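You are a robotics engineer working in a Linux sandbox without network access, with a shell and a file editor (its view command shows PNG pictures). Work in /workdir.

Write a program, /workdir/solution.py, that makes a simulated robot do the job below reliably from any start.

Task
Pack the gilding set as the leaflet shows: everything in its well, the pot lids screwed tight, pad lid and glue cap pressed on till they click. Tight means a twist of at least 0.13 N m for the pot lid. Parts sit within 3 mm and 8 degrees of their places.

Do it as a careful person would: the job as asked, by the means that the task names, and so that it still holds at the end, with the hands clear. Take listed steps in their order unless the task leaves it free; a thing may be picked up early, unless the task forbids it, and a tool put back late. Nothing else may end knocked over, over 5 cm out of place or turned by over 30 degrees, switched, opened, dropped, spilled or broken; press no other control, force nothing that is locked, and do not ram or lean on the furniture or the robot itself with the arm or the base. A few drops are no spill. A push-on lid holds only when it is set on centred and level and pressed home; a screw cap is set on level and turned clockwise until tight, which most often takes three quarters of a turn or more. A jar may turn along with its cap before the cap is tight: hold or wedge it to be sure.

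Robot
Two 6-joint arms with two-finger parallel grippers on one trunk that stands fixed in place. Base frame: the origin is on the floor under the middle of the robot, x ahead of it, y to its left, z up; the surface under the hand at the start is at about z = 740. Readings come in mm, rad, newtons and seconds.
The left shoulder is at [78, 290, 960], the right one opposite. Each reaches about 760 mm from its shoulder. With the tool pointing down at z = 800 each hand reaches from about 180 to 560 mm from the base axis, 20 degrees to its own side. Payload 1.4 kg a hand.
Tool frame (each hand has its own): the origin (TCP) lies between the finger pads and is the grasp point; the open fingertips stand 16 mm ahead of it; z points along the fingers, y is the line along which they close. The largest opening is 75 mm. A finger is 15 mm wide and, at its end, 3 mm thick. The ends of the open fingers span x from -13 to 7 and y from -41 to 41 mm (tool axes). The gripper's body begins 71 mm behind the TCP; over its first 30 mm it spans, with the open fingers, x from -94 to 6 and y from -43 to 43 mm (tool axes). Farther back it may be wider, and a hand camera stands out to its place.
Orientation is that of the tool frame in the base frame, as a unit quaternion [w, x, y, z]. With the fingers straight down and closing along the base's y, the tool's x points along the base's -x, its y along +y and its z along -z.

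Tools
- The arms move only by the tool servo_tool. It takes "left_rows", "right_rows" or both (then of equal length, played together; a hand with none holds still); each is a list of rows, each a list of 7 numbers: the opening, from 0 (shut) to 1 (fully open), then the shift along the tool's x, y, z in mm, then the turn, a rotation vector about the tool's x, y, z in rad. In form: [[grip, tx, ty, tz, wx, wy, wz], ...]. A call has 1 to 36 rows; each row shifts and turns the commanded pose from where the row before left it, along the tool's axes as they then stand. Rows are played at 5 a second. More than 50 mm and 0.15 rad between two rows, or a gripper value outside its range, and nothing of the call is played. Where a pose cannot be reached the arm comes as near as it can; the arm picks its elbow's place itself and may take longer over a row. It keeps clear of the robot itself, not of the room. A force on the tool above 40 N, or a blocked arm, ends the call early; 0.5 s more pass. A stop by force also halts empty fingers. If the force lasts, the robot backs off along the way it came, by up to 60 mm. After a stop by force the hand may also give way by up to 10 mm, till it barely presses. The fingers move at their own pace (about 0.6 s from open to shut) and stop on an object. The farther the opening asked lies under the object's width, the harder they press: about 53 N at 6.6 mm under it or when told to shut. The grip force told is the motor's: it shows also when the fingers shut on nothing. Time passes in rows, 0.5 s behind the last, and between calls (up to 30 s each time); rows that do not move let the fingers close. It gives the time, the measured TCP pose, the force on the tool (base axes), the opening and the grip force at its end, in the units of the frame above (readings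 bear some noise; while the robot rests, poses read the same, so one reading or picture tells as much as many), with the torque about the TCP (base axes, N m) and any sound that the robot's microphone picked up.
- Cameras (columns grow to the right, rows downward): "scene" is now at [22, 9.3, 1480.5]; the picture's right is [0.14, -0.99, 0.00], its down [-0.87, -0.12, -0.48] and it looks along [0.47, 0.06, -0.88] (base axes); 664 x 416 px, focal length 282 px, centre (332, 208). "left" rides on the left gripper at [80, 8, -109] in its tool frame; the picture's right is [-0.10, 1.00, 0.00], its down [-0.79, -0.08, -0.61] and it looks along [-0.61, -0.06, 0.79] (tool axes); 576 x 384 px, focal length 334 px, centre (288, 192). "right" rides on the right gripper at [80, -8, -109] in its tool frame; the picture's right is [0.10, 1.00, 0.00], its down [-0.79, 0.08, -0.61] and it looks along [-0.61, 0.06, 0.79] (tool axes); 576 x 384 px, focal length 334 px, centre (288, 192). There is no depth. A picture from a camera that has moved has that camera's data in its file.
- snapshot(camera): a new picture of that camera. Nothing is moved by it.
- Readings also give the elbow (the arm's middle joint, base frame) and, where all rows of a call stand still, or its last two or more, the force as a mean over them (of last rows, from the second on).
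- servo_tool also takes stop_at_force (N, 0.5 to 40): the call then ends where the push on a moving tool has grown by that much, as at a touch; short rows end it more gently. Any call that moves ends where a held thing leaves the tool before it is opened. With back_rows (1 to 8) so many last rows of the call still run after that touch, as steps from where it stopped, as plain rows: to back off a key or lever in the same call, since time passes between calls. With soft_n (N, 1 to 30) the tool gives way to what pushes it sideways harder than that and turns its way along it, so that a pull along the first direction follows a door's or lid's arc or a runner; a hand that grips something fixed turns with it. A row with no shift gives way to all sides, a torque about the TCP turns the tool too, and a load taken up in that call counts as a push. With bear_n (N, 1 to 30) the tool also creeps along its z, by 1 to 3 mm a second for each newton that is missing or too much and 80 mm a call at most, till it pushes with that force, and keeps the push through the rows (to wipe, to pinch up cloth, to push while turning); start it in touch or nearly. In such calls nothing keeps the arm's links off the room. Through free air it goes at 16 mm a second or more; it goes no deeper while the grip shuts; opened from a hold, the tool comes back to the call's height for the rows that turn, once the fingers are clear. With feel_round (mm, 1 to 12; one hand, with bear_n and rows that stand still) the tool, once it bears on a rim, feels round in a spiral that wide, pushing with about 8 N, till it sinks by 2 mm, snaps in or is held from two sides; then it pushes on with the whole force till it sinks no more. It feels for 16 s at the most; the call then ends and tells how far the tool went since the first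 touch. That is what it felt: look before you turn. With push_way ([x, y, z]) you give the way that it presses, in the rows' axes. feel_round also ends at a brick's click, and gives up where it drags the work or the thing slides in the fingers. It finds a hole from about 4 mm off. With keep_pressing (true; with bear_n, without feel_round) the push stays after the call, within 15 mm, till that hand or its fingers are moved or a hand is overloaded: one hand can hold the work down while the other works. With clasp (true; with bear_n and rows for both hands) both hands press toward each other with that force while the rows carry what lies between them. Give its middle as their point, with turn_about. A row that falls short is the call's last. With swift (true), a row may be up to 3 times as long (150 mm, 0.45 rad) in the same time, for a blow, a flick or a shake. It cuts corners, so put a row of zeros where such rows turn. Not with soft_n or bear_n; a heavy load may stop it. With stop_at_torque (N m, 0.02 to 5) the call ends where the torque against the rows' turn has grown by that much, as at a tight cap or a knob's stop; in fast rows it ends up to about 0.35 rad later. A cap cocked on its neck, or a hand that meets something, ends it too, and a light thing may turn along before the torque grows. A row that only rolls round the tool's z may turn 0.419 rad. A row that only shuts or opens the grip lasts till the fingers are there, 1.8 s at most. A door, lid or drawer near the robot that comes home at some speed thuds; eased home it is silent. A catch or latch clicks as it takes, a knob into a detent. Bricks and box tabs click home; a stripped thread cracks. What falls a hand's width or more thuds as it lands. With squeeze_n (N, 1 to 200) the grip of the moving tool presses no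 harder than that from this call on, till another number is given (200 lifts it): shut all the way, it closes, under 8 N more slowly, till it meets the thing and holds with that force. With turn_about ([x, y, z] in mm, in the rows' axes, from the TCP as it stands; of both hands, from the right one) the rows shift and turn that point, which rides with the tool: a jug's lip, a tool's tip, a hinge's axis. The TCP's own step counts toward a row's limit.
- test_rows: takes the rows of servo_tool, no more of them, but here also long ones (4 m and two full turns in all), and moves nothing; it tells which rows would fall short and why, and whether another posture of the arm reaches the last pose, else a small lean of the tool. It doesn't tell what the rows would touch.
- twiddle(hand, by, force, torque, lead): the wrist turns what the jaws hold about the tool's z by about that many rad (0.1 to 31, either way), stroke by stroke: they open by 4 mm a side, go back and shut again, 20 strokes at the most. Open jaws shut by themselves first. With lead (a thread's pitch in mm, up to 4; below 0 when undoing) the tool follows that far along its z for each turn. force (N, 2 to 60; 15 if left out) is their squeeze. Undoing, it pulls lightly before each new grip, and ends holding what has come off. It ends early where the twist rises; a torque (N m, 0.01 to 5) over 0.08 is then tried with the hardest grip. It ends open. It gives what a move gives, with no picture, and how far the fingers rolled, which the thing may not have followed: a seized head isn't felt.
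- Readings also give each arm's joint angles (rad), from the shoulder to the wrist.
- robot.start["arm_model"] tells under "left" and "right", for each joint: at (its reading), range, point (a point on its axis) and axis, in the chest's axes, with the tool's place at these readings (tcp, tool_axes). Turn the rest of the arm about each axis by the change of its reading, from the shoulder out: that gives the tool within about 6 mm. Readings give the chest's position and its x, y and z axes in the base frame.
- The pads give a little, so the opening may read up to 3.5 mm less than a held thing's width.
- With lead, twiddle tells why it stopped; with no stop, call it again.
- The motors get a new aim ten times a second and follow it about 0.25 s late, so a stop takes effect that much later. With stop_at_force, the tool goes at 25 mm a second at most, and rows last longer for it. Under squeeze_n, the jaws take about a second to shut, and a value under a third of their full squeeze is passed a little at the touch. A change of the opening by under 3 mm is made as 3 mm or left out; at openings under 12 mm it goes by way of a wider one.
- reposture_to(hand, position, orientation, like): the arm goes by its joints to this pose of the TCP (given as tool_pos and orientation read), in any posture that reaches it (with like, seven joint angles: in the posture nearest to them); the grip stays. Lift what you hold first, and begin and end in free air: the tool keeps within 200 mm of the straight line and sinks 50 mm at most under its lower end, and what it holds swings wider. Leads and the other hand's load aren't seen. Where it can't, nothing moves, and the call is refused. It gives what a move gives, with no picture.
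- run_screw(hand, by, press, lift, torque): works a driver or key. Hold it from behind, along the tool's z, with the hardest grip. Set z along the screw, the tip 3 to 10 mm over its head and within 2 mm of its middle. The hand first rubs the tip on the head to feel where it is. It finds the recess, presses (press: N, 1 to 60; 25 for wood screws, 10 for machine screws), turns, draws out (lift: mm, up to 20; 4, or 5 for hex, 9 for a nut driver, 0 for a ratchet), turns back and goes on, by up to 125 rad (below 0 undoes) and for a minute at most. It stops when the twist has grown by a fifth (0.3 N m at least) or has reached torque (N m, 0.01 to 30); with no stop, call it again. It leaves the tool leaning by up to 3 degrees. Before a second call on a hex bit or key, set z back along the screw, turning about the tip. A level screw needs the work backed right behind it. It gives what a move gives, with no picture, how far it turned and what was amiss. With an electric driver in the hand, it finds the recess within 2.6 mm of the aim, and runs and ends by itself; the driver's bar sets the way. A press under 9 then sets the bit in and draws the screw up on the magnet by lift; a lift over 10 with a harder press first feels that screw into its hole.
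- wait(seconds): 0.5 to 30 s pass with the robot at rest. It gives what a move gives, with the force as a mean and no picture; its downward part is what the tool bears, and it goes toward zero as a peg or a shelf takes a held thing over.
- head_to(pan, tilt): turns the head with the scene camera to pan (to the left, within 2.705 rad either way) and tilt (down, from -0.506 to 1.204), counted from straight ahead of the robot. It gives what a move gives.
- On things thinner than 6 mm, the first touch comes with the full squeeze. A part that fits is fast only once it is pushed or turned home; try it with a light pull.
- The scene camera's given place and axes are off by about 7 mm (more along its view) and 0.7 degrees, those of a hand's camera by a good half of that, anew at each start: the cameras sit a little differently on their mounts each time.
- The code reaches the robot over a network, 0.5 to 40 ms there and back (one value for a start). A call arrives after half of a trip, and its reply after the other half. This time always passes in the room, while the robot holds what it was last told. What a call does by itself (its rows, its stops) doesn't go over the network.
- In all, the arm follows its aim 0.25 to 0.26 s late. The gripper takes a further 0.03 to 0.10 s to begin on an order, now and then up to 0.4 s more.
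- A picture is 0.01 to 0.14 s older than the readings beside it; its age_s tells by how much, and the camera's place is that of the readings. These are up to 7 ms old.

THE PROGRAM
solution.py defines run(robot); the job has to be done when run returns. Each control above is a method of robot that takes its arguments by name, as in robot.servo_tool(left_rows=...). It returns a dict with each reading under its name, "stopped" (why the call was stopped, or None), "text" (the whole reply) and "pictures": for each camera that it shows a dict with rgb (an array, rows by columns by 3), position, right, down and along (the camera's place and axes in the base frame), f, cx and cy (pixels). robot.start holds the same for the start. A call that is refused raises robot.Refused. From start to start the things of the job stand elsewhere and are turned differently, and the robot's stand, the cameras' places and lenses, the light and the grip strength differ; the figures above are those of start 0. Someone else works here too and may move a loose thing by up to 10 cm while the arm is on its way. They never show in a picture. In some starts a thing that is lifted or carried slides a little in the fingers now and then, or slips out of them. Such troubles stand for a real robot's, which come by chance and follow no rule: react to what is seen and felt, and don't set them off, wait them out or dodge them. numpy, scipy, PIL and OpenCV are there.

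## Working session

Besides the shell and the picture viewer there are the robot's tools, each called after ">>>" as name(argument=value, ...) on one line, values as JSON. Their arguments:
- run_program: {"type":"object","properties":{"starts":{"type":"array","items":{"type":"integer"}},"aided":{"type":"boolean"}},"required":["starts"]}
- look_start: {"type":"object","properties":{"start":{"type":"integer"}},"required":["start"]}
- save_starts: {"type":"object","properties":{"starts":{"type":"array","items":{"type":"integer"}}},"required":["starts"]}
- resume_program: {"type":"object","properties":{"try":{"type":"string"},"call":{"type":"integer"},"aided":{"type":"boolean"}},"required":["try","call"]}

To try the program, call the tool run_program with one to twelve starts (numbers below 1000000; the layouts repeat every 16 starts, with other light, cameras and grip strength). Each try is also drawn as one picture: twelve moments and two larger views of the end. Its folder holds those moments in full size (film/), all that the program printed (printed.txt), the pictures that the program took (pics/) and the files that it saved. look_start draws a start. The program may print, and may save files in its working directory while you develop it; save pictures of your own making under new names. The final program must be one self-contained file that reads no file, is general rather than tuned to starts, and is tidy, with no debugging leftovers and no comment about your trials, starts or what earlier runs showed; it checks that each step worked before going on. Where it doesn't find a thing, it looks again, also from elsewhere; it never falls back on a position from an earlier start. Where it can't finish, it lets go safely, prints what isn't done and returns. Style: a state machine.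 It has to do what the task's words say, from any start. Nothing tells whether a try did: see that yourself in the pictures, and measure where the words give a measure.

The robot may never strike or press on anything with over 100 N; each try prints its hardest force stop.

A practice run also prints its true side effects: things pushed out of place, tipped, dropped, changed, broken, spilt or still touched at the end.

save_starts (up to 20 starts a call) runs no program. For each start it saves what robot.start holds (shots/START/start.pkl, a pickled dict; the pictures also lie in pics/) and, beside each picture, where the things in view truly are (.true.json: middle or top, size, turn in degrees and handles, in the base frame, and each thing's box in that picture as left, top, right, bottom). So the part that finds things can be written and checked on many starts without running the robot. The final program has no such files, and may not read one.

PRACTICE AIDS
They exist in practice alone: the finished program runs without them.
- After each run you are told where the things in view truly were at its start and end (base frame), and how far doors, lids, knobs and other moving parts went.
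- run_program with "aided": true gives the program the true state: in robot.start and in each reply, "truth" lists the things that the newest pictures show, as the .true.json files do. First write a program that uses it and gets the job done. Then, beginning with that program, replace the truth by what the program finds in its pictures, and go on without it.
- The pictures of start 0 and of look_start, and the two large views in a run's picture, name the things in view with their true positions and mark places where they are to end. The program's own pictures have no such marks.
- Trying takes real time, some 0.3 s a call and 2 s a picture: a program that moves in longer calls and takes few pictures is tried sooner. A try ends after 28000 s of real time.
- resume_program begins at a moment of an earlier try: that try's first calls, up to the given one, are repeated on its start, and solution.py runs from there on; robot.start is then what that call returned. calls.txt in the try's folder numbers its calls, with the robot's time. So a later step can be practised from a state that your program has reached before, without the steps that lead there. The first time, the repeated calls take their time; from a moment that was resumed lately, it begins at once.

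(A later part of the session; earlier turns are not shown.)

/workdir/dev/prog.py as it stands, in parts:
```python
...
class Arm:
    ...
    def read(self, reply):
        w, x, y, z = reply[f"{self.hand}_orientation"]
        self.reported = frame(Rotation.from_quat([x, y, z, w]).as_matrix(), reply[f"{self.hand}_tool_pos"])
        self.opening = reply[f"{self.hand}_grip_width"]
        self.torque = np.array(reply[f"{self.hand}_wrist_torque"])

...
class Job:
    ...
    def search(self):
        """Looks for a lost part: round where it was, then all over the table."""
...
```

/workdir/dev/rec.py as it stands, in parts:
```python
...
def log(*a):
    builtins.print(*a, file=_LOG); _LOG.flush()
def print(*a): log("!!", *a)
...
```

```bash
cd /workdir/src; cat p3_parts.py p4_room.py; cat ../dev/rec.py ../dev/data.py ../dev/build.py
```

```text
# ----------------------------------------------------------------------------------------------- the parts

class Solid:
    """A convex piece of a part.  Its colour names the rule by which its silhouette is looked for."""

    def __init__(self, corners, colour=None, clear=False):
        self.corners, self.colour, self.clear = corners, colour, clear
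        self.planes = np.unique(ConvexHull(corners).equations.round(4), axis=0)

    def silhouette(self, eye, spacing):
        middle = self.corners.mean(0)
        along = unit(middle - eye)
        across = unit(np.cross(along, [0.6, 0.8, 0.01]))
        rays = self.corners - eye
        flat = rays @ np.array([across, np.cross(along, across)]).T / (rays @ along)[:, None]
        rim = self.corners[cv2.convexHull((1000 * flat).astype(np.float32), returnPoints=False)[:, 0]]
        return trace(rim, self.colour, spacing, lambda points, tangents: unit(np.cross(tangents, points - eye)))

    def hides(self, points, eye, behind=False):
        """Whether the solid lies before the points as seen from the eye, or also behind them."""
        height = points @ self.planes[:, :3].T + self.planes[:, 3] + 0.25
        climb = (eye - points) @ self.planes[:, :3].T
        crossing = -height / np.where(abs(climb) < 1e-9, 1e-9, climb)
        enter = np.where(climb < 0, crossing, -np.inf).max(1)
        return np.where(climb >= 0, crossing, np.inf).min(1) > (enter if behind else np.maximum(enter, 0))


def block(width, depth, bottom, top, rounding=0.0, bevel=0.0):
    levels = [(bottom, bevel), (bottom + bevel, 0), (top - bevel, 0), (top, bevel)] if bevel else [(bottom, 0), (top, 0)]
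    return np.vstack([rectangle(width - 2 * cut, depth - 2 * cut, z, max(rounding - cut, 0)) for z, cut in levels])


def turned(*profile):
    return np.vstack([circle(radius, z, 28) for radius, z in profile])


def ring(radius, z, colour, upward):
    """The edge of a band round a turned part; `upward` is 1 if the colour lies below it, -1 if above."""
    return trace(circle(radius, z), colour, 1.5, lambda points, _: np.tile(upward * UP, (len(points), 1)))


def star_shape(radius, z):
    angles = np.pi / 2 + np.arange(10) * np.pi / 5
    return np.column_stack([np.cos(angles), np.sin(angles), np.zeros(10)]) * np.tile([radius, 0.42 * radius], 5)[:, None] + [0, 0, z]


def heart_shape(scale, offset, z):
    t = -np.linspace(0, 2 * np.pi, 48, endpoint=False)
    y = 13 * np.cos(t) - 5 * np.cos(2 * t) - 2 * np.cos(3 * t) - np.cos(4 * t)
    return np.column_stack([16 * np.sin(t) ** 3 * scale, y * scale + offset, np.full(len(t), z)])


ROUND = 24


@dataclass(eq=False)
class Kind:
    """A sort of part: its shape, its looks and where it may be gripped."""
    name: str
    symmetry: int          # how often it repeats in a turn
    body: Solid            # the room that it takes
    solids: list           # pieces whose silhouettes show
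    marks: list            # further edges that show
    colour: str            # the colour by which it is spotted ...
    patch: np.ndarray      # ... and the corners of the piece that has it
    width: float           # between the fingers
    grip_heights: tuple    # of the fingertips over its underside

    def __post_init__(self):
        self.size = np.ptp(self.body.corners, axis=0)
        self.middle = np.array([0, 0, self.size[2] / 2])
        self.banded = self.name in ("brush", "dropper")  # their colour is a band that may not show

    def outline(self, view, pose):
        """The edges that a camera can see of the part."""
        eye = place_of(inv(pose), view.pose[:3, 3])
        spacing = max(1.5, 2.5 * norm(eye) / view.focal)
        outlines = []
        for solid in self.solids:
            outline = solid.silhouette(eye, spacing)
            for other in self.solids:
                if other is not solid and other.clear == solid.clear:
                    outline = outline.where(~other.hides(outline.points, eye, other.colour == solid.colour))
            outlines.append(outline)
        for mark in self.marks:
            seen = np.arange(len(mark.points)) % round(spacing / 1.5) == 0
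            for solid in self.solids:
                seen &= solid.clear | ~solid.hides(mark.points, eye)
            outlines.append(mark.where(seen))
        return Outline.join(outlines)

    def patch_in(self, view, pose):
        """The convex outline of the coloured piece in a picture; a single point if it is hidden."""
        points = self.patch
        if self.banded:
            eye = place_of(inv(pose), view.pose[:3, 3])
            seen = ~np.any([solid.hides(points, eye) for solid in self.solids], axis=0)
            points = points[seen] if seen.any() else points[:1]
        return cv2.convexHull(view.project(apply(pose, points)).astype(np.float32))


def pot_kind(colour):
    flakes = [block(31, 31, 3, 18.4, 1.2, 1.2), turned((14.2, 15), (14.2, 25.2))]
    glass = [block(35.8, 35.8, 0, 21, 2.2, 1.5), turned((15.3, 15), (15.3, 30))]
    return Kind(f"{colour} pot", 4, Solid(np.vstack([block(36, 36, 0, 21, 2), circle(15.5, 30, 12)])),
                [Solid(piece, colour) for piece in flakes] + [Solid(piece, "any", True) for piece in glass],
                [flat_trace(circle(16.1, 25), "neck", 1.5)], colour, np.vstack(flakes), 36, (15, 7))


def sponge_kind(length=51, width=17):
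    foam = block(length, width - 0.25, 0, 24.25, 1.5, 1)
    return Kind("sponge", 2, Solid(block(length, width, 0, 25)), [Solid(foam, "black")], [], "black", foam, width, (15,))


POT_COLOURS = ("magenta", "gold", "blue", "green")
LID_SHAPE = turned((18.45, 0), (18.45, 10.45), (17.65, 11.25))
PAD_SHAPES = [block(34.5, 34.5, 0, 9.6, 1.5, 1), block(31.75, 31.75, 5, 14, 2)]
STAMP_SHAPE = block(23.6, 23.6, 0, 41.6, 1.5, 1)
HANDLE_SHAPE = turned((11.8, 0), (12.8, 1), (12.8, 15), (12.8, 28.7))
CAP_SHAPE = turned((7.75, 0), (7.75, 20.9), (6.75, 21.9))
KINDS = {kind.name: kind for kind in [
    *map(pot_kind, POT_COLOURS),
    sponge_kind(),
    Kind("lid", ROUND, Solid(turned((19, 0), (19, 11))), [Solid(LID_SHAPE, "black")],
         [flat_trace(circle(18.8, 9.75), "brim", 1.5)], "black", LID_SHAPE, 38, (3,)),
    Kind("pad", 4, Solid(np.vstack([block(35, 35, 0, 10), rectangle(27, 27, 19)])),
         [Solid(piece, "black") for piece in PAD_SHAPES] + [Solid(block(26, 26, 14, 18, 1), "any")],
         [], "black", np.vstack(PAD_SHAPES), 35, (5.5, 3)),
    Kind("pad lid", 4, Solid(block(35, 35, 0, 12)), [],
         [flat_trace(rectangle(34.25, 34.25, 1, 3), "rim", 1.5), flat_trace(rectangle(34, 34, 11.5, 3), "rim", 1.5)],
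         "clear", rectangle(34, 34, 11.5), 35, (3,)),
    Kind("star", 1, Solid(block(24, 24, 0, 42)), [Solid(STAMP_SHAPE, "any")],
         [flat_trace(star_shape(10.4, 41.6), "black", 1.5)], "black", star_shape(8.5, 41.6), 24, (25, 16)),
    Kind("heart", 1, Solid(block(24, 24, 0, 42)), [Solid(STAMP_SHAPE, "any")],
         [flat_trace(heart_shape(0.59, 1, 41.6), "light", 1.5)], "brown", STAMP_SHAPE, 24, (25, 16)),
    Kind("brush", ROUND, Solid(turned((13, 0), (15, 55), (12, 63))),
         [Solid(HANDLE_SHAPE, "red"), Solid(turned((12.8, 29), (12.8, 42.25)), "any"),
          Solid(turned((14, 42.25), (15.25, 55.1), (14.5, 58), (12.5, 61), (3, 63)), "any")],
         [ring(12.8, 29, "red", 1)], "red", HANDLE_SHAPE, 27, (24,)),
    Kind("dropper", ROUND, Solid(turned((12, 0), (12, 38), (2, 60))),
         [Solid(turned((11.1, 0), (12.1, 1), (12.1, 38), (7.25, 43)), "any"), Solid(turned((6, 43), (6, 47), (1.5, 59.6)), "any")],
         [ring(12.1, 31.1, "sky", -1), ring(12.1, 36.4, "sky", 1)], "sky", turned((12.1, 31.1), (12.1, 36.4)), 24, (22,)),
    Kind("cap", ROUND, Solid(turned((8, 0), (8, 22))), [Solid(CAP_SHAPE, "sky")], [], "sky", CAP_SHAPE, 16, (5, 12))]}
COUNTS = {name: {"lid": 4, "sponge": 2}.get(name, 1) for name in KINDS}


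@dataclass(eq=False)
class Part:
    kind: Kind
    pose: np.ndarray

    @property
    def middle(self):
        return place_of(self.pose, self.kind.middle)

    @property
    def corners(self):
        return apply(self.pose, self.kind.body.corners)

    def covers(self, eye, ray):
        """Whether a ray meets the part."""
        far, eye = apply(inv(self.pose), [eye + 2000 * ray, eye])
        return self.kind.body.hides(far[None], eye)[0]


def in_sight(outline, pose, view, parts):
    """The piece of an outline that none of the parts hides."""
    for part in parts:
        local = inv(part.pose)
        grown = apply(local @ pose, outline.points) - part.kind.middle
        eye = place_of(local, view.pose[:3, 3]) - part.kind.middle
        outline = outline.where(~part.kind.body.hides(0.93 * grown + part.kind.middle, 0.93 * eye + part.kind.middle))
    return outline


# ------------------------------------------------------------------------------------------------ obstacles

CELL, MAP_CORNER, MAP_SHAPE = 2.0, np.array([-100.0, -900.0]), (650, 900)
LEAFLET_WIDTH, LEAFLET_DEPTH, LEAFLET_HEIGHT = 430.0, 153.0, 266.0
LEAFLET_PICTURES = np.array([(102.0, 24, 42), (-107, 26, 46), (-155, 112, 194)])
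TABLE_RIM = 75.0
STAND = np.array([160.0, 430.0, 857.0])  # the front, the side and the top of the plate that bears the arms


def cells(points):
    return np.clip(np.round((points[..., :2] - MAP_CORNER) / CELL).astype(int), 0, np.array(MAP_SHAPE) - 1)


def pile(heights, points, height, margin=0.0):
    """Raises a height map over the convex footprint of some points."""
    ring = circle(margin, corners=8)
    hull = cv2.convexHull(cells((points[:, None] + ring).reshape(-1, 3))[:, ::-1].astype(np.int32))
    x, y, width, depth = cv2.boundingRect(hull)
    patch = cv2.fillConvexPoly(np.zeros((depth, width), np.float32), hull - [x, y], float(height))
    np.maximum(heights[y:y + depth, x:x + width], patch, out=heights[y:y + depth, x:x + width])


def widened(heights, margin):
    size = 2 * round(margin / CELL) + 1
    return cv2.dilate(heights, cv2.getStructuringElement(cv2.MORPH_ELLIPSE, (size, size)))


def clearance(heights, poses, points):
    """How high the lowest of some points, carried by each pose, stays over a height map."""
    world = apply(poses, points)
    index = cells(world)
    return (world[..., 2] - heights[index[..., 0], index[..., 1]]).min(-1)


def hand_points(opening):
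    """Points on the fingers, the gripper's body, the camera and the wrist, in the tool frame."""
    profile = [(6, z) for z in (16, 8, 0, -12, -25, -38, -50, -62)] + [
        (0, 16), (-6, 16), (-13, 8), (-21, 0), (-31, -10), (-42, -21), (-52, -29), (-63, -36), (-80, -44), (-98, -51), (-98, -64)]
    fingers = [(x, sign * (opening / 2 + outer * np.interp(z, [-50, -12, 16], [24, 8, 3])), z)
               for x, z in profile for sign in (-1, 1) for outer in (0, 1)]
    body = itertools.product(np.linspace(-96, 8, 7), np.linspace(-46, 46, 7), [-64])
    back = itertools.product([-96, 8], np.linspace(-46, 46, 5), [-85, -108])
    camera = [(x, y, z) for x, z in ((28, -116), (48, -116), (66, -116), (85, -105), (104, -120), (88, -138)) for y in (-26, -9, 9, 26)]
    wrist = [point + [-44, 0, z] for point in circle(42, corners=10) for z in (-130, -180)]
    return np.array([*fingers, *body, *back, *camera, *wrist], float)


def patches(view, colour):
    """Convex outlines of the patches of one colour, the largest first."""
    mask = ((view.maps[colour] > 0.6) * view.open).astype(np.uint8)
    mask = cv2.morphologyEx(mask, cv2.MORPH_CLOSE, np.ones((5, 5), np.uint8))
    hulls = [cv2.convexHull(contour).astype(np.float32)
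             for contour in cv2.findContours(mask, cv2.RETR_EXTERNAL, cv2.CHAIN_APPROX_SIMPLE)[0]]
    return sorted((hull for hull in hulls if cv2.contourArea(hull) > 4), key=cv2.contourArea, reverse=True)


def centroid(hull):
    moments = cv2.moments(hull)
    return np.array([moments["m10"], moments["m01"]]) / moments["m00"] if moments["m00"] > 1 else hull[:, 0].mean(0)


def find_leaflet(view, tray):
    """The middle of the leaflet's foot (y to the back), from its three dark pictures, or None."""
    spots = np.array([centroid(hull) for hull in patches(view, "purple")[1:4]])
    if len(spots) < 3:
        return None
    fit = least_squares(lambda p: (view.project(apply(upright(*p[:2], TABLE_TOP, p[2]), LEAFLET_PICTURES)) - spots).ravel(),
                        [*place_of(tray, (0, 200, 0))[:2], heading(tray)], x_scale=[200, 200, 1])
    return upright(*fit.x[:2], TABLE_TOP, fit.x[2]) if abs(fit.fun).max() < 5 else None


class Room:
    """The fixed things: table, board, tray, leaflet and the robot's own posts."""

    def __init__(self, tray, leaflet):
        self.tray = tray
        self.board = tray @ shift(*BOARD_CENTRE, BOARD_TOP - TRAY_TOP)
        self.leaflet = self.board @ shift(0, BOARD_SIZE[1] / 2 + 40, TABLE_TOP - BOARD_TOP) if leaflet is None else leaflet
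        self.heights = np.zeros(MAP_SHAPE, np.float32)
        pile(self.heights, apply(self.board, rectangle(1700, 900) + [0, 450 - BOARD_SIZE[1] / 2 - TABLE_RIM, 0]), TABLE_TOP)
        pile(self.heights, apply(self.board, rectangle(*BOARD_SIZE)), BOARD_TOP)
        for corner in rectangle(TRAY_SIZE[0] - 16, TRAY_SIZE[1] - 16):
            pile(self.heights, apply(tray, rectangle(34, 34) + corner), BOARD_TOP + 7)
        pile(self.heights, apply(tray, rectangle(*TRAY_SIZE)), TRAY_TOP)
        for back in np.arange(0, LEAFLET_DEPTH, 4):
            strip = rectangle(LEAFLET_WIDTH, LEAFLET_DEPTH - back) + [0, (LEAFLET_DEPTH + back) / 2, 0]
            pile(self.heights, apply(self.leaflet, strip), TABLE_TOP + (back + 4) * LEAFLET_HEIGHT / LEAFLET_DEPTH, 8)
        pile(self.heights, rectangle(*2 * STAND[:2]), STAND[2])
        for post in (SHOULDER, SHOULDER * [1, -1, 1], np.zeros(3)):
            pile(self.heights, circle(70) + post, 1050)

    def ground(self, point):
        """Height of the table, the board or the tray under a point."""
        if (abs(place_of(inv(self.tray), point)[:2]) < np.array(TRAY_SIZE) / 2).all():
            return TRAY_TOP
        return BOARD_TOP if (abs(place_of(inv(self.board), point)[:2]) < np.array(BOARD_SIZE) / 2).all() else TABLE_TOP

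    def supports(self, point):
        """Planes on which a part near a point may rest: the ground, and slopes down from the board's edge."""
        local = place_of(inv(self.board), point)
        planes = [shift(z=height) for height in {self.ground(point + corner) for corner in rectangle(16, 16)}]
        for quarter in range(4):
            edge = spin(2, quarter * np.pi / 2) @ shift(x=BOARD_SIZE[quarter % 2] / 2)
            beyond, along, _ = place_of(inv(edge), local)
            if -8 < beyond < 26 and abs(along) < BOARD_SIZE[1 - quarter % 2] / 2 + 15:
                planes += [self.board @ edge @ spin(1, slope) for slope in (0.3, 0.5)]
        return planes

    def bears(self, part):
        """Whether a part that stands level could do so here, given the board's edge."""
        inside = (np.array(BOARD_SIZE) / 2 - abs(apply(inv(self.board), [part.middle, *part.corners])[:, :2])).min(1)
        return inside[0] > -3 if part.corners[:, 2].min() > (TABLE_TOP + BOARD_TOP) / 2 else inside.max() < 4

    def cuts_tray(self, part):
        """Whether a part would reach into the tray elsewhere than at a well."""
        core = apply(inv(self.tray), 0.75 * part.corners + 0.25 * part.middle)
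        inside = (abs(core[:, :2]) < np.array(TRAY_SIZE) / 2).all(1) & (core[:, 2] < -2)
        return inside.any() and min(norm(core.mean(0)[:2] - centre) for centre, _ in WELLS.values()) > 12

    def hides(self, points, eye, floor):
        """Which points lie below a floor or behind the fixed things."""
        rays = points[:, None] + unit(eye - points)[:, None] * np.array([6, 12, 24, 40, 60, 80])[:, None]
        return (points[:, 2] < floor) | (clearance(self.heights, np.eye(4), rays) < -1)

    def in_the_open(self, point, eye):
        """Whether a point lies over the table, within the arms' reach, and is not behind the leaflet."""
        ray = np.linspace(point + 25 * UP, eye, 40)[:20]
        return (self.heights[tuple(cells(point))] >= TABLE_TOP and point[0] > STAND[0]
                and np.hypot(point[0] - SHOULDER[0], abs(point[1]) - SHOULDER[1]) < 760
                and clearance(self.heights, np.eye(4), ray) > 0)


# ---- development recorder
import pickle, time, io, os, sys, builtins
np.set_printoptions(precision=2, suppress=True, linewidth=200)
_LOG = open("log.txt", "w"); _REC = open("rec.pkl", "wb"); _T0 = time.time()
NAMES={'pot lid':'lid','set sponge':'sponge','felt glue pad':'pad','glue pad lid':'pad lid','new star stamp':'star','new heart stamp':'heart','stubby dusting brush':'brush','tacky glue dropper':'dropper','dropper cap':'cap',**{f'{c} flake pot':f'{c} pot' for c in('magenta','gold','blue','green')}}
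G = {}
def log(*a):
    builtins.print(*a, file=_LOG); _LOG.flush()
def print(*a): log("!!", *a)
def rec(**k):
    pickle.dump(k, _REC); _REC.flush()
def fmt(v): return np.array2string(np.asarray(v) * [1, 1, 1, 57.3, 57.3, 57.3], precision=1)
def f1(v): return np.array2string(np.asarray(v), precision=1)
class Spy:
    def __init__(s, robot): s._r = robot; s.start = robot.start; s.n = 0; s.t = 0; s.truth = robot.start.get("truth"); s.last = robot.start; s.Refused = robot.Refused; s.k = 0; s.name = os.path.basename(os.getcwd())
    def __getattr__(s, name):
        f = getattr(s._r, name)
        def call(**k):
            s.n += 1
            r = f(**k); s.t = r.get("time_s", s.t)
            if name != "snapshot":
                s.last = r
                extra = [l for l in r["text"].split("\n") if not l.startswith(("time_s", "left_", "right_", "chest", "head pan", "left joints allow", "right joints allow", "truth"))]
                if extra or r.get("stopped"): log(f"  [{s.n} {s.t}] {name}", {a: b for a, b in k.items() if "rows" not in a}, "STOP:", r.get("stopped"), "|", " / ".join(extra)[:400])
            else:
                s.truth = r.get("truth"); p = r["pictures"][k["camera"]]
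                os.makedirs("p", exist_ok=True); cv2.imwrite(f"p/{s.n}.png", p["rgb"][..., ::-1])
                rec(kind="pic", n=s.n, cam=k["camera"], meta={a: b for a, b in p.items() if a != "rgb"}, truth=r.get("truth"))
            return r
        return call
def truth_of(part):
    job = G["job"]; tray = job.bench.room.tray
    c = [t for t in job.robot.truth or [] if NAMES.get(t["name"]) == part.kind.name]
    if not c: return ""
    W = tray @ inv(upright(*np.round((tray[:2, 3] - [32, 0]) / 50) * 50 + [32, 0], 768, -np.pi / 2))
    t = min(c, key=lambda t: norm(place_of(W, t["centre"]) - part.middle))
    return f"est-true {f1(part.middle - place_of(W, t['centre']))} tilt {57.3*lean(part.pose):.0f}/{t['tilt']} yaw {57.3*(heading(part.pose)-heading(W)):.0f}/{t['yaw']:.0f}"
def spy(cls, name):
    def deco(after):
        old = getattr(cls, name)
        def new(self, *a, **k):
            r = old(self, *a, **k); after(self, r, *a, **k); return r
        setattr(cls, name, new)
    return deco
def N(): return G["job"].robot.n
@spy(Arm, "look")
def _(self, v):
    v.n = N(); rec(kind="view", n=v.n, hand=self.hand, pose=v.pose, mount=self.mount, opening=self.opening, balance=self.balance, reported=self.reported, play=self.play.copy())
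@spy(Bench, "look")
def _(self, v, arm, *a, **k): rec(kind="placed", n=v.n, pose=v.pose, placed=v.placed); G["look"] = f"v{v.n}{'' if v.placed else ' unplaced'} drift {fmt(arm.drift)}"
def fit_note(tag, part, extra):
    log(f"   {tag} {part.kind.name} {G.get('look')} {extra} {truth_of(part)}"); rec(kind="fit", tag=tag, n=int(G["look"].split()[0][1:]), name=part.kind.name, pose=part.pose, width=part.kind.width)
@spy(Bench, "find_again")
def _(self, s, view, part): fit_note("again", s or part, s and f"r{s.rating:.2f} moved {norm(s.middle - part.middle):.0f}")
@spy(Bench, "triangulate")
def _(self, r, part, view): fit_note("tri", part, " ".join(f"[r{s.rating:.2f} {f1(s.middle - part.middle)} {57.3*lean(s.pose):.0f}]" for s in G["ff"][-3:]))
@spy(Bench, "keep_in_sight")
def _(self, ok, arm, part, reach): fit_note("keep", part, f"{ok} r{G['ff'][-1].rating:.2f}")
@spy(Bench, "follow_part")
def _(self, s, *a): G["ff"] = G.get("ff", [])[-3:] + [s]
@spy(Bench, "sits_at")
def _(self, ok, view, part, goal): fit_note("sits", part, f"{ok} " + " ".join(f"[r{s.rating:.2f} e{s.evidence:.1f} {f1(s.middle - place_of(goal, s.kind.middle))} {57.3*lean(s.pose):.0f}]" for s in G["ff"]))
@spy(Bench, "adopt")
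def _(self, r, s): log("   adopted", [(p.kind.name, round(float(p.rating), 2)) for p in self.parts if p in s], "missing", [k.name for k in self.missing_kinds(self.parts)])
@spy(Bench, "find_room")
def _(self, r, *a): log("room", r, self.room and self.room.tray[:3, 3]); self.room and rec(kind="room", tray=self.room.tray, leaflet=self.room.leaflet, start_truth=self.robot.start.get("truth"))
@spy(Planner, "plan")
def _(self, t, goal): log("   plan", t and f"{t.arm.hand} final {t.final} w {t.width:.0f}/{t.opening:.0f} pitch {57.3*np.arctan2(np.hypot(*t.grasp[:2,2]), -t.grasp[2,2]) * np.sign(-t.grasp[2,0]):.0f} z {t.grasp[2,3]:.0f} to {f1(t.target[:3,3])} margins {t.arm.margin(squared_up(self.part) @ t.grasp):.1f} {t.arm.margin(t.target @ t.grasp):.1f}")
_watch = Hold.watch
def _w(self, *a, **k):
    h = self.held @ shift(*self.kind.middle); f = _watch(self, *a, **k)
    fit_note("watch", Part(self.kind, self.part.pose), f"s{f.share:.2f} n{f.count:.0f} moved {fmt(gap(h, self.held @ shift(*self.kind.middle)))}"); return f
Hold.watch = _w
@spy(Hold, "__init__")
def _(self, r, bench, arm, part, width): log("   gripped", arm.opening, "off plan", fmt(gap(inv(G["job"].transfer.grasp) @ inv(squared_up(part)) @ part.pose, self.held)))
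def forces(arm):
    r = arm.robot.last; return f"F {f1(r[arm.hand + '_ft_force'])} T {np.array(r[arm.hand + '_wrist_torque'])} w {arm.opening}"
@spy(Hold, "push")
def _(self, r, stages, point=(0, 0, 0), *a, **k): log(f"     push [{N()}] {f1(stages[-1][1])} err {fmt(gap(G['job'].transfer.target @ shift(*point), self.pose @ shift(*point)))} {forces(self.arm)}")
@spy(Arm, "push")
def _(self, r, stages, *a, **k):
    if G.get("state") == "screw" and self.grip == 0: log(f"     turn [{N()}] {len(stages)} err {fmt(gap(stages[-1][0], self.pose))} {forces(self)}")
class _P(pickle.Pickler):
    def persistent_id(s, o):
        if isinstance(o, Spy): return "robot"
        if isinstance(o, Kind): return ("kind", o.name, o.width, o.size[0])
        if isinstance(o, type) and globals().get(o.__name__) is o and o.__module__ == __name__: return ("class", o.__name__)
class _U(pickle.Unpickler):
    def persistent_load(s, i):
        if i == "robot": return s.robot
        return globals()[i[1]] if i[0] == "class" else KINDS[i[1]] if i[1] != "sponge" or i[2:] in ((17,), (17, 51)) else sponge_kind(i[3] if len(i) > 3 else 51, i[2])
def _state(name):
    old = getattr(Job, name)
    def new(self):
        G["job"] = self; G["state"] = name
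        if name == "choose" and (self.robot.t > 3000 or sum(s.failures for s in self.steps) > 7): log("!! GIVING UP"); return State.FINISH
        log(f"{name.upper()} [{N()}] t{self.robot.t:.0f} real{time.time() - _T0:.0f}", self.step or "")
        os.makedirs("ck", exist_ok=True)
        with open(f"ck/{N()}_{name}.pkl", "wb") as f: _P(f).dump(self)
        try: return old(self)
        except Exception as e:
            if not isinstance(e, Mishap): import traceback; log('!! TRACE', traceback.format_exc())
            raise
    setattr(Job, name, new)
for _s in State:
    if _s is not State.DONE: _state(_s.name.lower())
def restore(robot, run, n, name):
    robot = Spy(robot); robot.n = n
    u = _U(open(f"/workdir/runs/{run}/ck/{n}_{name}.pkl", "rb")); u.robot = robot; job = G["job"] = u.load()
    job.bench.room and rec(kind="room", tray=job.bench.room.tray, leaflet=job.bench.room.leaflet)
    return job
def run(robot):
    Job(Spy(robot)).run()
import pickle,cv2,numpy as np,json,glob
import prog
from prog import *
np.set_printoptions(precision=2,suppress=True,linewidth=200)
def load(run):
    R=[]; f=open(f'/workdir/runs/{run}/rec.pkl','rb')
    while True:
        try: R.append(pickle.load(f))
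        except Exception: break
    return R
class Run:
    def __init__(s,run):
        s.run=run; s.R=load(run); s.pics={r['n']:r for r in s.R if r['kind']=='pic'}; s.views={r['n']:r for r in s.R if r['kind']=='view'}
        import os
        s.placed={r['n']:r['pose'] for r in s.R if r['kind']=='placed'}; s.fits=[r for r in s.R if r['kind']=='fit']
        fs=sorted((f for f in glob.glob(f'/workdir/runs/{run}/pics/*.png') if not os.path.basename(f).startswith('000_')),key=lambda f:int(os.path.basename(f).split('_')[0])); s.files=dict(zip(sorted(s.pics),fs[len(fs)-len(s.pics):]))
        if os.path.isdir(f'/workdir/runs/{run}/p'): s.files={n:f'/workdir/runs/{run}/p/{n}.png' for n in s.pics}
        rm=[r for r in s.R if r['kind']=='room']
        if rm: s.rm=rm[0]; s.room=Room(s.rm['tray'],s.rm['leaflet'])
    def picture(s,n):
        r=s.pics[n]; return dict(r['meta'],rgb=cv2.imread(s.files[n])[...,::-1].copy())
    def view(s,n):
        p=s.picture(n)
        if s.pics[n]['cam']=='scene': v=View(p,s.rm['scene_error']@camera_pose(p),s.rm['scene_balance'])
        else:
            r=s.views[n]; v=View(p,s.placed.get(n,r['pose']),r['balance'],gripper_cover(p,SIDES[r['hand']],r['mount'],r['opening']))
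        v.n=n; return v
    def survey(s): return [n for r in s.R if r['kind']=='survey' for n in r['n']]
    def truth(s):
        T={}
        for tr in [s.rm.get('start_truth') or []]+[r['truth'] or [] for r in s.pics.values()]:
            for t in tr: T[t['name'],tuple(t['centre'])]=t
        c=[t for t in T.values() if 'insert' in t['name']]
        if c: c=np.array(c[0]['centre'][:2])
        else: c=np.round((s.room.tray[:2,3]-[32,0])/50)*50+[32,0]
        W=s.room.tray@inv(upright(*c,768,-np.pi/2))
        return [dict(t,world=place_of(W,t['centre']),wyaw=np.radians(t['yaw'])+heading(W)) for t in T.values() if 'gilding' not in t['name']]

import io,types
def checkpoint(run,n,name):
    class U(pickle.Unpickler):
        def persistent_load(s,i):
            if i=='robot': return types.SimpleNamespace(Refused=KeyError)
            return getattr(prog,i[1]) if i[0]=='class' else KINDS[i[1]] if i[1] != "sponge" or i[2:] in ((17,), (17, 51)) else sponge_kind(i[3] if len(i) > 3 else 51, i[2])
    return U(open(f'/workdir/runs/{run}/ck/{n}_{name}.pkl','rb')).load()
import glob,sys
src=''.join(open(f).read() for f in sorted(glob.glob('/workdir/src/p*.py')))
open('/workdir/dev/prog.py','w').write(src)
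if len(sys.argv)>1:
    extra='' if sys.argv[1]=='final' else open('/workdir/dev/rec.py').read()+''.join(open(f).read() for f in sys.argv[1:] if f!='dev')
    open('/workdir/solution.py','w').write(src+extra)
```

```bash
cd /workdir/runs; grep -n "PICK.*cap\|PRESS.*cap" 032_start74/log.txt; awk '/^PICK.*cap/{c++} c>=1' 032_start74/log.txt | cut -c1-210 | head -70; cd ../src; grep -n "def weighed" -A14 p4b_finding.py
```

```text
581:PICK [1033] t1623 real1983 cap onto the dropper
586:PRESS [1044] t1636 real1993 cap onto the dropper
PICK [1033] t1623 real1983 cap onto the dropper
   keep cap v1035 drift [ 0.6 -2.1 -0.4  0.   0.1 -0.3] True r0.97 est-true [ 2.  -3.7 -0.9] tilt 91/90 yaw -78/10
   keep cap v1038 drift [ 1.  -4.8 -1.   0.2 -0.  -0.4] True r0.95 est-true [ 2.6 -5.9 -1.3] tilt 90/90 yaw -74/10
   gripped 14.8 off plan [-0.4  0.  -0.5  0.  -0.3 -0. ]
   watch cap v1044 drift [ 1.1 -5.2 -0.9 -0.2  0.1 -0.5] s0.80 n25 moved [ 0.4  0.1  0.2  0.  -0.1  0. ] est-true [ 5.2 -6.5 -0.2] tilt 89/89 yaw -74/-36
PRESS [1044] t1636 real1993 cap onto the dropper
   watch cap v1046 drift [ 0.6  0.1  0.1  0.1 -0.4 -0.1] s0.97 n30 moved [ 3.8  0.1 -5.3  0.  -0.   0. ] 
   watch cap v1048 drift [ 0.8  0.3  0.4  0.1 -0.5 -0. ] s0.91 n29 moved [-0.   0.3 -0.   0.  -0.   0. ] 
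   watch cap v1050 drift [ 0.9  0.5  0.2 -0.  -0.3  0.1] s0.94 n32 moved [ 0.   0.2  0.  -0.  -0.  -0. ] 
     push [1051] [-0.  -0.  -0.3] err [-0.6 -0.4 14.3 -0.   0.1  0.2] F [-0.3 -1.   1.1] T [ 0.   -0.02  0.03] w 14.8
     push [1052] [-0.  -0.  -0.7] err [ 0.6 -1.4  3.7 -0.2 -0.2  0.1] F [5.9 8.6 0.3] T [-0.01  0.05 -0.03] w 14.8
     push [1053] [-0.  -0.  -2.5] err [-0.7 -0.4  1.9 -0.1 -0.2  0.1] F [-0.7 -2.   3.5] T [0.01 0.01 0.02] w 14.8
     push [1054] [-0. -0. -5.] err [-1.1  0.7  0.1  0.1 -0.3  0.3] F [0.5 1.9 5.5] T [ 0.03  0.1  -0.01] w 14.8
     push [1055] [-0. -0. -8.] err [-2.4  1.5 -1.6  0.2 -0.2  0.3] F [ 0.2 -0.9  9.2] T [ 0.    0.03 -0.04] w 14.8
     push [1056] [ -0.  -0. -11.] err [-3.   1.7 -3.6  0.3 -0.2  0.4] F [-0.4 -0.5 10.5] T [ 0.01 -0.02  0.01] w 14.8
     push [1057] [ -0.  -0. -14.] err [-3.9  2.5 -5.2  0.4 -0.2  0.6] F [ 0.1  0.7 15.3] T [-0.02  0.13 -0.02] w 14.8
     push [1058] [ -0.  -0. -17.] err [-4.4  3.  -6.6  0.4  0.   0.7] F [-0.6  0.2 17. ] T [-0.1   0.05  0.01] w 14.8
     push [1059] [ -0.  -0. -20.] err [-5.3  2.2 -8.9  0.5  0.4  0.7] F [ 1.1 -0.8 20.6] T [-0.09  0.   -0.03] w 14.4
     push [1060] [ -0.  -0. -23.] err [ -6.1   2.6 -11.1   0.5   0.6   0.6] F [ 0.3  1.7 24.7] T [-0.1  -0.02 -0.03] w 14.4
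     push [1061] [ -0.  -0. -26.] err [ -7.1   2.5 -14.9   0.5   1.    0.6] F [-0.5 -0.1 25.7] T [-0.08 -0.09 -0.06] w 14.4
     push [1062] [ -0.  -0. -29.] err [ -9.7   3.7 -19.1   0.5   1.3   0.8] F [ 0.2 -1.5 28.8] T [-0.18 -0.18  0.02] w 14.4
     push [1063] [ -0.  -0. -32.] err [-10.1   5.  -20.8   0.8   1.3   1. ] F [ 2.4  3.1 32.1] T [-0.17 -0.01 -0.04] w 14.4
  [1064 1669.3] servo_tool {'squeeze_n': 59.5} STOP: stopped in row 5 (right hand): the arm was blocked; the commanded pose is now the measured one | stops so far: 1 / stopped in row 5 (right hand): the arm was
!! PRESS: stopped in row 5 (right hand): the arm was blocked; the commanded pose is now the measured one
RECOVER [1064] t1669 real2055 cap onto the dropper
  [1065 1670.9] servo_tool {} STOP: None | stops so far: 1
  [1066 1672.2] servo_tool {} STOP: None | stops so far: 1
  [1067 1673.0] reposture_to {'hand': 'right', 'position': [469.79999999999995, 47.799999999999905, 842.6], 'orientation': [0.03801918551986367, 0.9114599475946233, -0.24912571564331637, 0.3251640866830435], 'l
  [1068 1679.6] servo_tool {} STOP: None | stops so far: 1
   watch cap v1069 drift [ 0.9 -2.8 -0.4  0.   0.  -0.2] s0.84 n27 moved [ 0.  -0.3  0.   0.   0.   0. ] est-true [-2.4 -6.6 -0.1] tilt 90/90 yaw -74/149
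  [1070 1681.0] servo_tool {} STOP: None | stops so far: 1
   watch cap v1071 drift [ 1.4 -5.1 -1.   0.2  0.  -0.4] s0.87 n27 moved [ 0.  -0.1  0.   0.   0.   0. ] est-true [-1.3 -7.5 -1.4] tilt 90/90 yaw -74/-71
  [1072 1682.1] servo_tool {} STOP: None | stops so far: 1
  [1073 1683.0] servo_tool {} STOP: None | stops so far: 1
  [1074 1684.0] servo_tool {} STOP: None | stops so far: 1
  [1075 1684.9] servo_tool {} STOP: None | stops so far: 1
  [1076 1686.5] servo_tool {} STOP: None | stops so far: 1
     push [1076] [-0.  -0.  -1.5] err [  58.  -337.5  -62.7  107.4  -13.2 -100.6] F [-1.5  0.   1.6] T [0.06 0.05 0.03] w 14.4
  [1077 1687.6] servo_tool {} STOP: None | stops so far: 1
     push [1077] [-0.  -0.  -0.4] err [  58.3 -337.1  -61.8  107.3  -13.  -100.8] F [-0.4  0.4 -0.9] T [-0.02  0.    0.01] w 14.4
  [1078 1688.8] servo_tool {'squeeze_n': 200} STOP: None | stops so far: 1
  [1079 1690.5] servo_tool {} STOP: None | stops so far: 1
  [1080 1691.6] servo_tool {'squeeze_n': 200} STOP: None | stops so far: 1
  [1081 1693.0] servo_tool {} STOP: None | stops so far: 1
  [1082 1693.7] reposture_to {'hand': 'right', 'position': [552.5, -313.09999999999997, 871.3999999999999], 'orientation': [0.47015564728314063, -0.14304735651380662, 0.8702881130560265, 0.033010928426263075], 
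CHOOSE [1082] t1694 real2088 cap onto the dropper
CHECK_BASE [1082] t1694 real2088 cap onto the dropper
  [1083 1698.1] servo_tool {} STOP: None | stops so far: 1
   sits dropper v1084 drift [ 0.7 -0.3 -0.3  0.1 -0.1  0.2] None [r0.31 e1.7 [-0.3 -0.2 -0. ] 0] [r0.31 e1.7 [ 0.2 -0.6 -2.4] 8] [r0.33 e1.9 [-0.1  0.1  4.7] 2] [r0.45 e3.3 [-1.2  0.7 12.6] 1] est-true [-14.2  
  [1085 1704.2] servo_tool {} STOP: None | stops so far: 1
  [1086 1710.3] servo_tool {} STOP: None | stops so far: 1
   sits dropper v1087 drift [ 0.8  0.4 -0.4  0.1  0.3  0.2] None [r0.32 e1.8 [-0.2  0.3 -0. ] 0] [r0.32 e1.8 [ 0.4  2.2 -0.3] 12] [r0.35 e2.0 [-1.3 -2.5  2.6] 3] [r0.41 e2.8 [ 0.7  3.2 14. ] 2] est-true [-14.2 
  [1088 1718.4] servo_tool {} STOP: None | stops so far: 1
  [1089 1719.2] servo_tool {} STOP: None | stops so far: 1
   sits dropper v1090 drift [ 0.2 -0.7 -0.3  0.1 -0.3  0.1] None [r0.24 e1.1 [-0.6 -0.5 -0. ] 0] [r0.32 e1.8 [ 0.2 -0.5 -3.1] 11] [r0.29 e1.5 [1.1 0.1 3.6] 1] [r0.42 e3.0 [-2.1 -1.  13.4] 1] est-true [-14.2  -0
  [1091 1727.3] servo_tool {} STOP: None | stops so far: 1
  [1092 1728.0] servo_tool {} STOP: None | stops so far: 1
   sits dropper v1093 drift [-0.4 -1.3 -0.2  0.1  0.3  0. ] None [r0.32 e1.8 [-0.1  0.1 -0. ] 0] [r0.25 e1.2 [-0.   0.6 -2. ] 8] [r0.38 e2.4 [-0.5 -0.7  4.7] 2] [r0.45 e3.2 [ 0.3  2.6 14.4] 2] est-true [-14.2  
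CHOOSE [1093] t1728 real2111 cap onto the dropper
INSPECT [1093] t1728 real2111 dropper into its well
  [1094 1730.2] servo_tool {} STOP: None | stops so far: 1
   again dropper v1095 drift [ 0.6 -0.2  0.2  0.   0.2  0.1] None est-true [-14.2  -0.3   4. ] tilt 0/62 yaw 75/-66
  [1096 1738.5] servo_tool {} STOP: None | stops so far: 1
  [1097 1739.2] servo_tool {} STOP: None | stops so far: 1
   again dropper v1098 drift [-0.4 -1.3 -0.4  0.1 -0.2 -0. ] r0.70 moved 17 est-true [ 1.9  0.8 -1.9] tilt 90/62 yaw 101/-66
  [1099 1745.8] servo_tool {} STOP: None | stops so far: 1
   again dropper v1100 drift [ 0.3  0.8  0.5 -0.  -0.1  0.1] None est-true [ 1.9  0.8 -1.9] tilt 90/62 yaw 101/-66
   plan None
!! dropper into its well: no way to grip it
CHOOSE [1100] t1746 real2126 dropper into its well
114:def weighed(room, sighting):
115-    """The sighting, rated down if it has the part rest in an unusual or impossible way."""
116-    weight = {STIFF: 1.0, SLOPING: 0.97, LOOSE: 0.85}[sighting.freedom]
117-    weight *= 0.85 if lean(sighting.pose) > 1 and sighting.kind.name != "cap" else 1
118-    weight *= 0.8 if sighting.freedom == STIFF and not room.bears(sighting) else 1
119-    weight *= 0.4 if room.cuts_tray(sighting) else 1
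120-    return Sighting(sighting.kind, sighting.pose, weight * sighting.rating, weight * sighting.evidence, sighting.freedom)
121-
122-
123-def best_sighting(room, view, kind, pixel):
124-    """The best fit of one kind near a pixel."""
125-    standing, lying = POSTURES[kind.name]
126-    planes = room.supports(view.on_level(pixel, BOARD_TOP + kind.patch[:, 2].mean()))
127-    fits = []
128-    for postures in (standing, lying):
```

```bash
cd /workdir/runs; grep -h "turn \[" 032_start80/log.txt | cut -c1-170 | sed -n 12,50p
```

```text
     turn [255] 1 err [-0.2 -0.3 -0.  -0.1  0.1 -0.2] F [-2.9  0.9  0.3] T [ 0.02 -0.06  0.  ] w 36.2
     turn [263] 3 err [ 0.8  1.5 -2.7 -0.4  0.1  0.8] F [-10.3   1.6   1.7] T [ 0.05 -0.04  0.07] w 36.5
     turn [264] 3 err [ 1.3 -0.4 -2.7 -0.4 -0.2  0.5] F [-2.4  0.8  1.3] T [-0.04  0.    0.04] w 36.5
     turn [265] 3 err [ 1.6 -0.9 -2.8 -0.7 -0.2  0.7] F [-2.2 -0.2  1.3] T [ 0.01 -0.03  0.05] w 36.5
     turn [266] 3 err [ 1.3 -1.7 -2.6 -0.7 -0.2  0.6] F [-3.  -0.1 -0.6] T [-0.01 -0.07  0.08] w 36.5
     turn [267] 3 err [ 0.5 -2.7 -2.9 -0.6 -0.1  1.4] F [ 0.  -1.5  1.6] T [ 0.04 -0.06  0.17] w 36.5
     turn [268] 1 err [ 0.  -0.5  0.2 -0.2  0.   0.3] F [-2.7 -0.2  0.8] T [ 0.02 -0.09  0.08] w 36.5
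     turn [276] 3 err [ 0.6 -1.1 -1.1 -0.1  0.2  3. ] F [-5.   1.   1.6] T [ 0.01 -0.03  0.46] w 36.5
     turn [277] 1 err [ 0.5 -0.1  0.5  0.1 -0.   0.8] F [ 0.5 -0.7  1.8] T [-0.05 -0.05  0.22] w 36.5
     turn [285] 3 err [ 7.   3.4 -3.7 -0.1 -0.9  1.8] F [ 6.9 -3.   0.1] T [0.07 0.04 0.12] w 34.6
     turn [309] 3 err [ 7.1  1.3 -1.3  0.3 -1.4  2.2] F [-0.6  1.1  0.9] T [0.07 0.03 0.28] w 35.4
     turn [310] 1 err [ 0.9  1.4  0.5 -0.  -0.1  0.4] F [-2.8  0.8  0.6] T [ 0.03 -0.05  0.11] w 35.4
     turn [318] 3 err [ 6.7  0.9  0.6 -0.5 -1.2  1.4] F [10.7 -2.   2.3] T [0.   0.15 0.22] w 34.6
     turn [319] 1 err [ 0.7  1.5  0.3 -0.  -0.   0.2] F [ 6.2 -2.3  0.2] T [0.02 0.05 0.08] w 34.6
     turn [357] 3 err [-0.  -0.6 -3.6  0.5 -0.3  0.2] F [-6.9  4.   1.4] T [ 0.01 -0.07  0.04] w 36.7
     turn [358] 3 err [ 1.2 -0.8 -2.9  0.2 -0.2  0.4] F [ 8.  -4.9  0.7] T [0.09 0.1  0.12] w 36.7
     turn [359] 3 err [ 0.8 -1.7 -3.8 -0.2 -0.4  0. ] F [-2.5  0.   0.4] T [ 0.04 -0.06  0.05] w 36.7
     turn [360] 3 err [ 0.1 -2.8 -3.9 -0.2 -0.4  0.1] F [-3.2  0.6 -0.3] T [-0.03 -0.05  0.03] w 36.7
     turn [361] 3 err [-1.  -3.4 -4.1 -0.4 -0.2  0.1] F [-2.8 -0.2  1. ] T [ 0.04 -0.08  0.06] w 36.7
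     turn [362] 1 err [ 0.4 -0.4  0.5 -0.1 -0.1 -0.1] F [ 0.4 -0.8  0.9] T [ 0.02 -0.03  0.04] w 36.7
     turn [369] 3 err [ 0.1  0.3 -0.2  0.7 -0.2  0.3] F [-6.7  2.9  4.2] T [-0.05 -0.05  0.13] w 36.2
     turn [370] 3 err [ 0.5  0.1 -0.2  0.6 -0.3  0.6] F [0.3 0.7 3. ] T [0.01 0.03 0.04] w 36.2
     turn [371] 3 err [ 0.2 -0.7 -0.3  0.5 -0.5  0.5] F [-0.1  0.4  3.6] T [-0.03 -0.05  0.08] w 36.2
     turn [372] 3 err [-0.1 -0.7 -0.3  0.2 -0.3  0.2] F [-3.   0.4  1.9] T [-0.01 -0.07  0.05] w 36.2
     turn [373] 3 err [ 0.2 -1.  -0.5  0.4 -0.3  0.3] F [-10.3   2.9   0.9] T [-0.03 -0.11  0.06] w 36.2
     turn [374] 1 err [ 0.1 -0.6  0.4 -0.2  0.   0.1] F [-0.5 -0.5  1.5] T [ 0.   -0.05 -0.01] w 36.2
     turn [380] 3 err [ 0.1  0.2 -1.2  1.1  0.1  0.5] F [ 5.  -2.4  2.9] T [ 0.   -0.02  0.05] w 36.5
     turn [381] 3 err [-0.2 -0.7 -1.7  1.  -0.   0.7] F [ 2.5 -0.5  3.1] T [-0.01 -0.03  0.05] w 36.5
     turn [382] 3 err [ 0.3 -0.9 -1.9  0.6 -0.   1. ] F [-2.8  1.7  1.7] T [-0.06 -0.14  0.08] w 36.5
     turn [383] 3 err [ 0.3 -1.2 -2.3  0.5 -0.2  0.8] F [-1.5  0.   2.5] T [-0.01 -0.14  0.06] w 36.5
     turn [384] 3 err [ 0.3 -1.8 -2.   0.5  0.1  1.2] F [-0.9 -0.1  1.8] T [-0.03 -0.08  0.2 ] w 36.5
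     turn [385] 1 err [ 0.3 -0.5  0.3  0.   0.2  0.4] F [-4.4  1.3  0.2] T [-0.08 -0.04  0.07] w 36.5
     turn [393] 3 err [ 1.7  0.3  0.3 -0.5 -0.7  3.2] F [ 2.9 -1.6  0.5] T [0.14 0.08 0.53] w 36.5
     turn [394] 1 err [ 0.6  1.1  0.2  0.  -0.1  0.7] F [-1.7  0.7 -0.4] T [ 0.04 -0.04  0.13] w 36.5
     turn [401] 3 err [ 2.5 -0.3 -3.7 -0.3 -1.1  3.5] F [-1.3  0.1  1.4] T [0.11 0.06 0.59] w 36.5
     turn [402] 1 err [ 0.6  0.9  0.3  0.  -0.2  0.7] F [-3.7  2.   2.4] T [0.12 0.01 0.17] w 36.5
     turn [447] 3 err [-0.5 -0.   2.5  0.4 -0.1  0.5] F [ 1.1 -1.   2.3] T [0.01 0.04 0.08] w 36.7
     turn [448] 3 err [-0.5 -0.4  1.9  0.2 -0.3  0.9] F [ 1.2 -1.7  2. ] T [0.01 0.04 0.1 ] w 36.7
     turn [449] 3 err [-0.4 -0.8  1.8  0.2 -0.3  0.5] F [-1.4 -1.   0.6] T [-0.03  0.02  0.08] w 36.7
```

```bash
cd /workdir/runs; cat > /workdir/dev/clicks.py <<'E'
import glob,re
out={'cap':[], 'pad lid':[]}
for f in sorted(glob.glob('/workdir/runs/0[2-9]*_start*/log.txt')):
    L=open(f).read().split('\n'); cur=None
    for i,l in enumerate(L):
        if l.startswith('PRESS'): cur='cap' if 'cap onto' in l else 'pad lid'
        if 'heard' in l and 'snap' in l and cur:
            m=re.search(r'push \[\d+\] \[(.*?)\] err \[(.*?)\]',L[i+1])
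            if m: out[cur].append((f.split('/')[3][4:],-float(m.group(1).split()[2]),float(m.group(2).split()[2])))
for k,v in out.items(): print(k,[(a[5:],b,c) for a,b,c in v])
E
cd ../dev; ./py clicks.py; ls ../runs | tail -30
```

```text
cap [('8', 11.0, -2.3), ('16', 17.0, -2.2), ('19', 23.0, -4.4), ('64', 20.0, -5.0), ('65', 20.0, -12.0), ('67', 20.0, -2.5), ('68', 14.0, -5.5), ('70', 1.0, 0.3), ('72', 14.0, -0.3), ('75', 14.0, -1.0), ('77', 17.0, -1.9), ('65', 14.0, -7.6), ('66', 17.0, -7.1), ('67', 20.0, -7.1), ('69', 20.0, -6.2), ('70', 14.0, -4.2), ('75', 14.0, -3.5), ('71', 17.0, -11.3), ('73', 20.0, -4.3), ('76', 17.0, -4.6), ('78', 17.0, -4.8), ('79', 20.0, -2.7), ('80', 20.0, -5.9), ('81', 14.0, -5.1), ('82', 17.0, -7.6), ('83', 17.0, -5.8), ('85', 11.0, -4.8)]
pad lid [('8', 17.0, -1.3), ('16', 20.0, -6.1), ('19', 11.0, -2.4), ('33', 11.0, -2.0), ('64', 11.0, -4.5), ('65', 20.0, -4.7), ('66', 29.0, -4.8), ('67', 20.0, -1.9), ('68', 14.0, -1.3), ('70', 1.0, 1.3), ('72', 14.0, -1.4), ('75', 14.0, -2.2), ('77', 20.0, -7.1), ('65', 23.0, -6.3), ('66', 20.0, -3.4), ('67', 17.0, -7.2), ('69', 20.0, -4.3), ('70', 11.0, -2.3), ('75', 11.0, -4.1), ('71', 14.0, -3.3), ('73', 11.0, -1.0), ('74', 11.0, -0.9), ('76', 17.0, -7.2), ('78', 17.0, -5.3), ('79', 14.0, -3.7), ('80', 17.0, -6.9), ('81', 23.0, -6.7), ('82', 17.0, -3.9), ('83', 20.0, -9.0), ('85', 17.0, -4.7)]
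029_start66
029_start67
029_start68
029_start69
029_start70
029_start71
029_start72
029_start74
029_start75
029_start77
030_start71
031_start65
031_start66
031_start67
031_start69
031_start70
031_start75
032_start71
032_start73
032_start74
032_start76
032_start78
032_start79
032_start80
032_start81
032_start82
032_start83
032_start84
032_start85
033_start74
```

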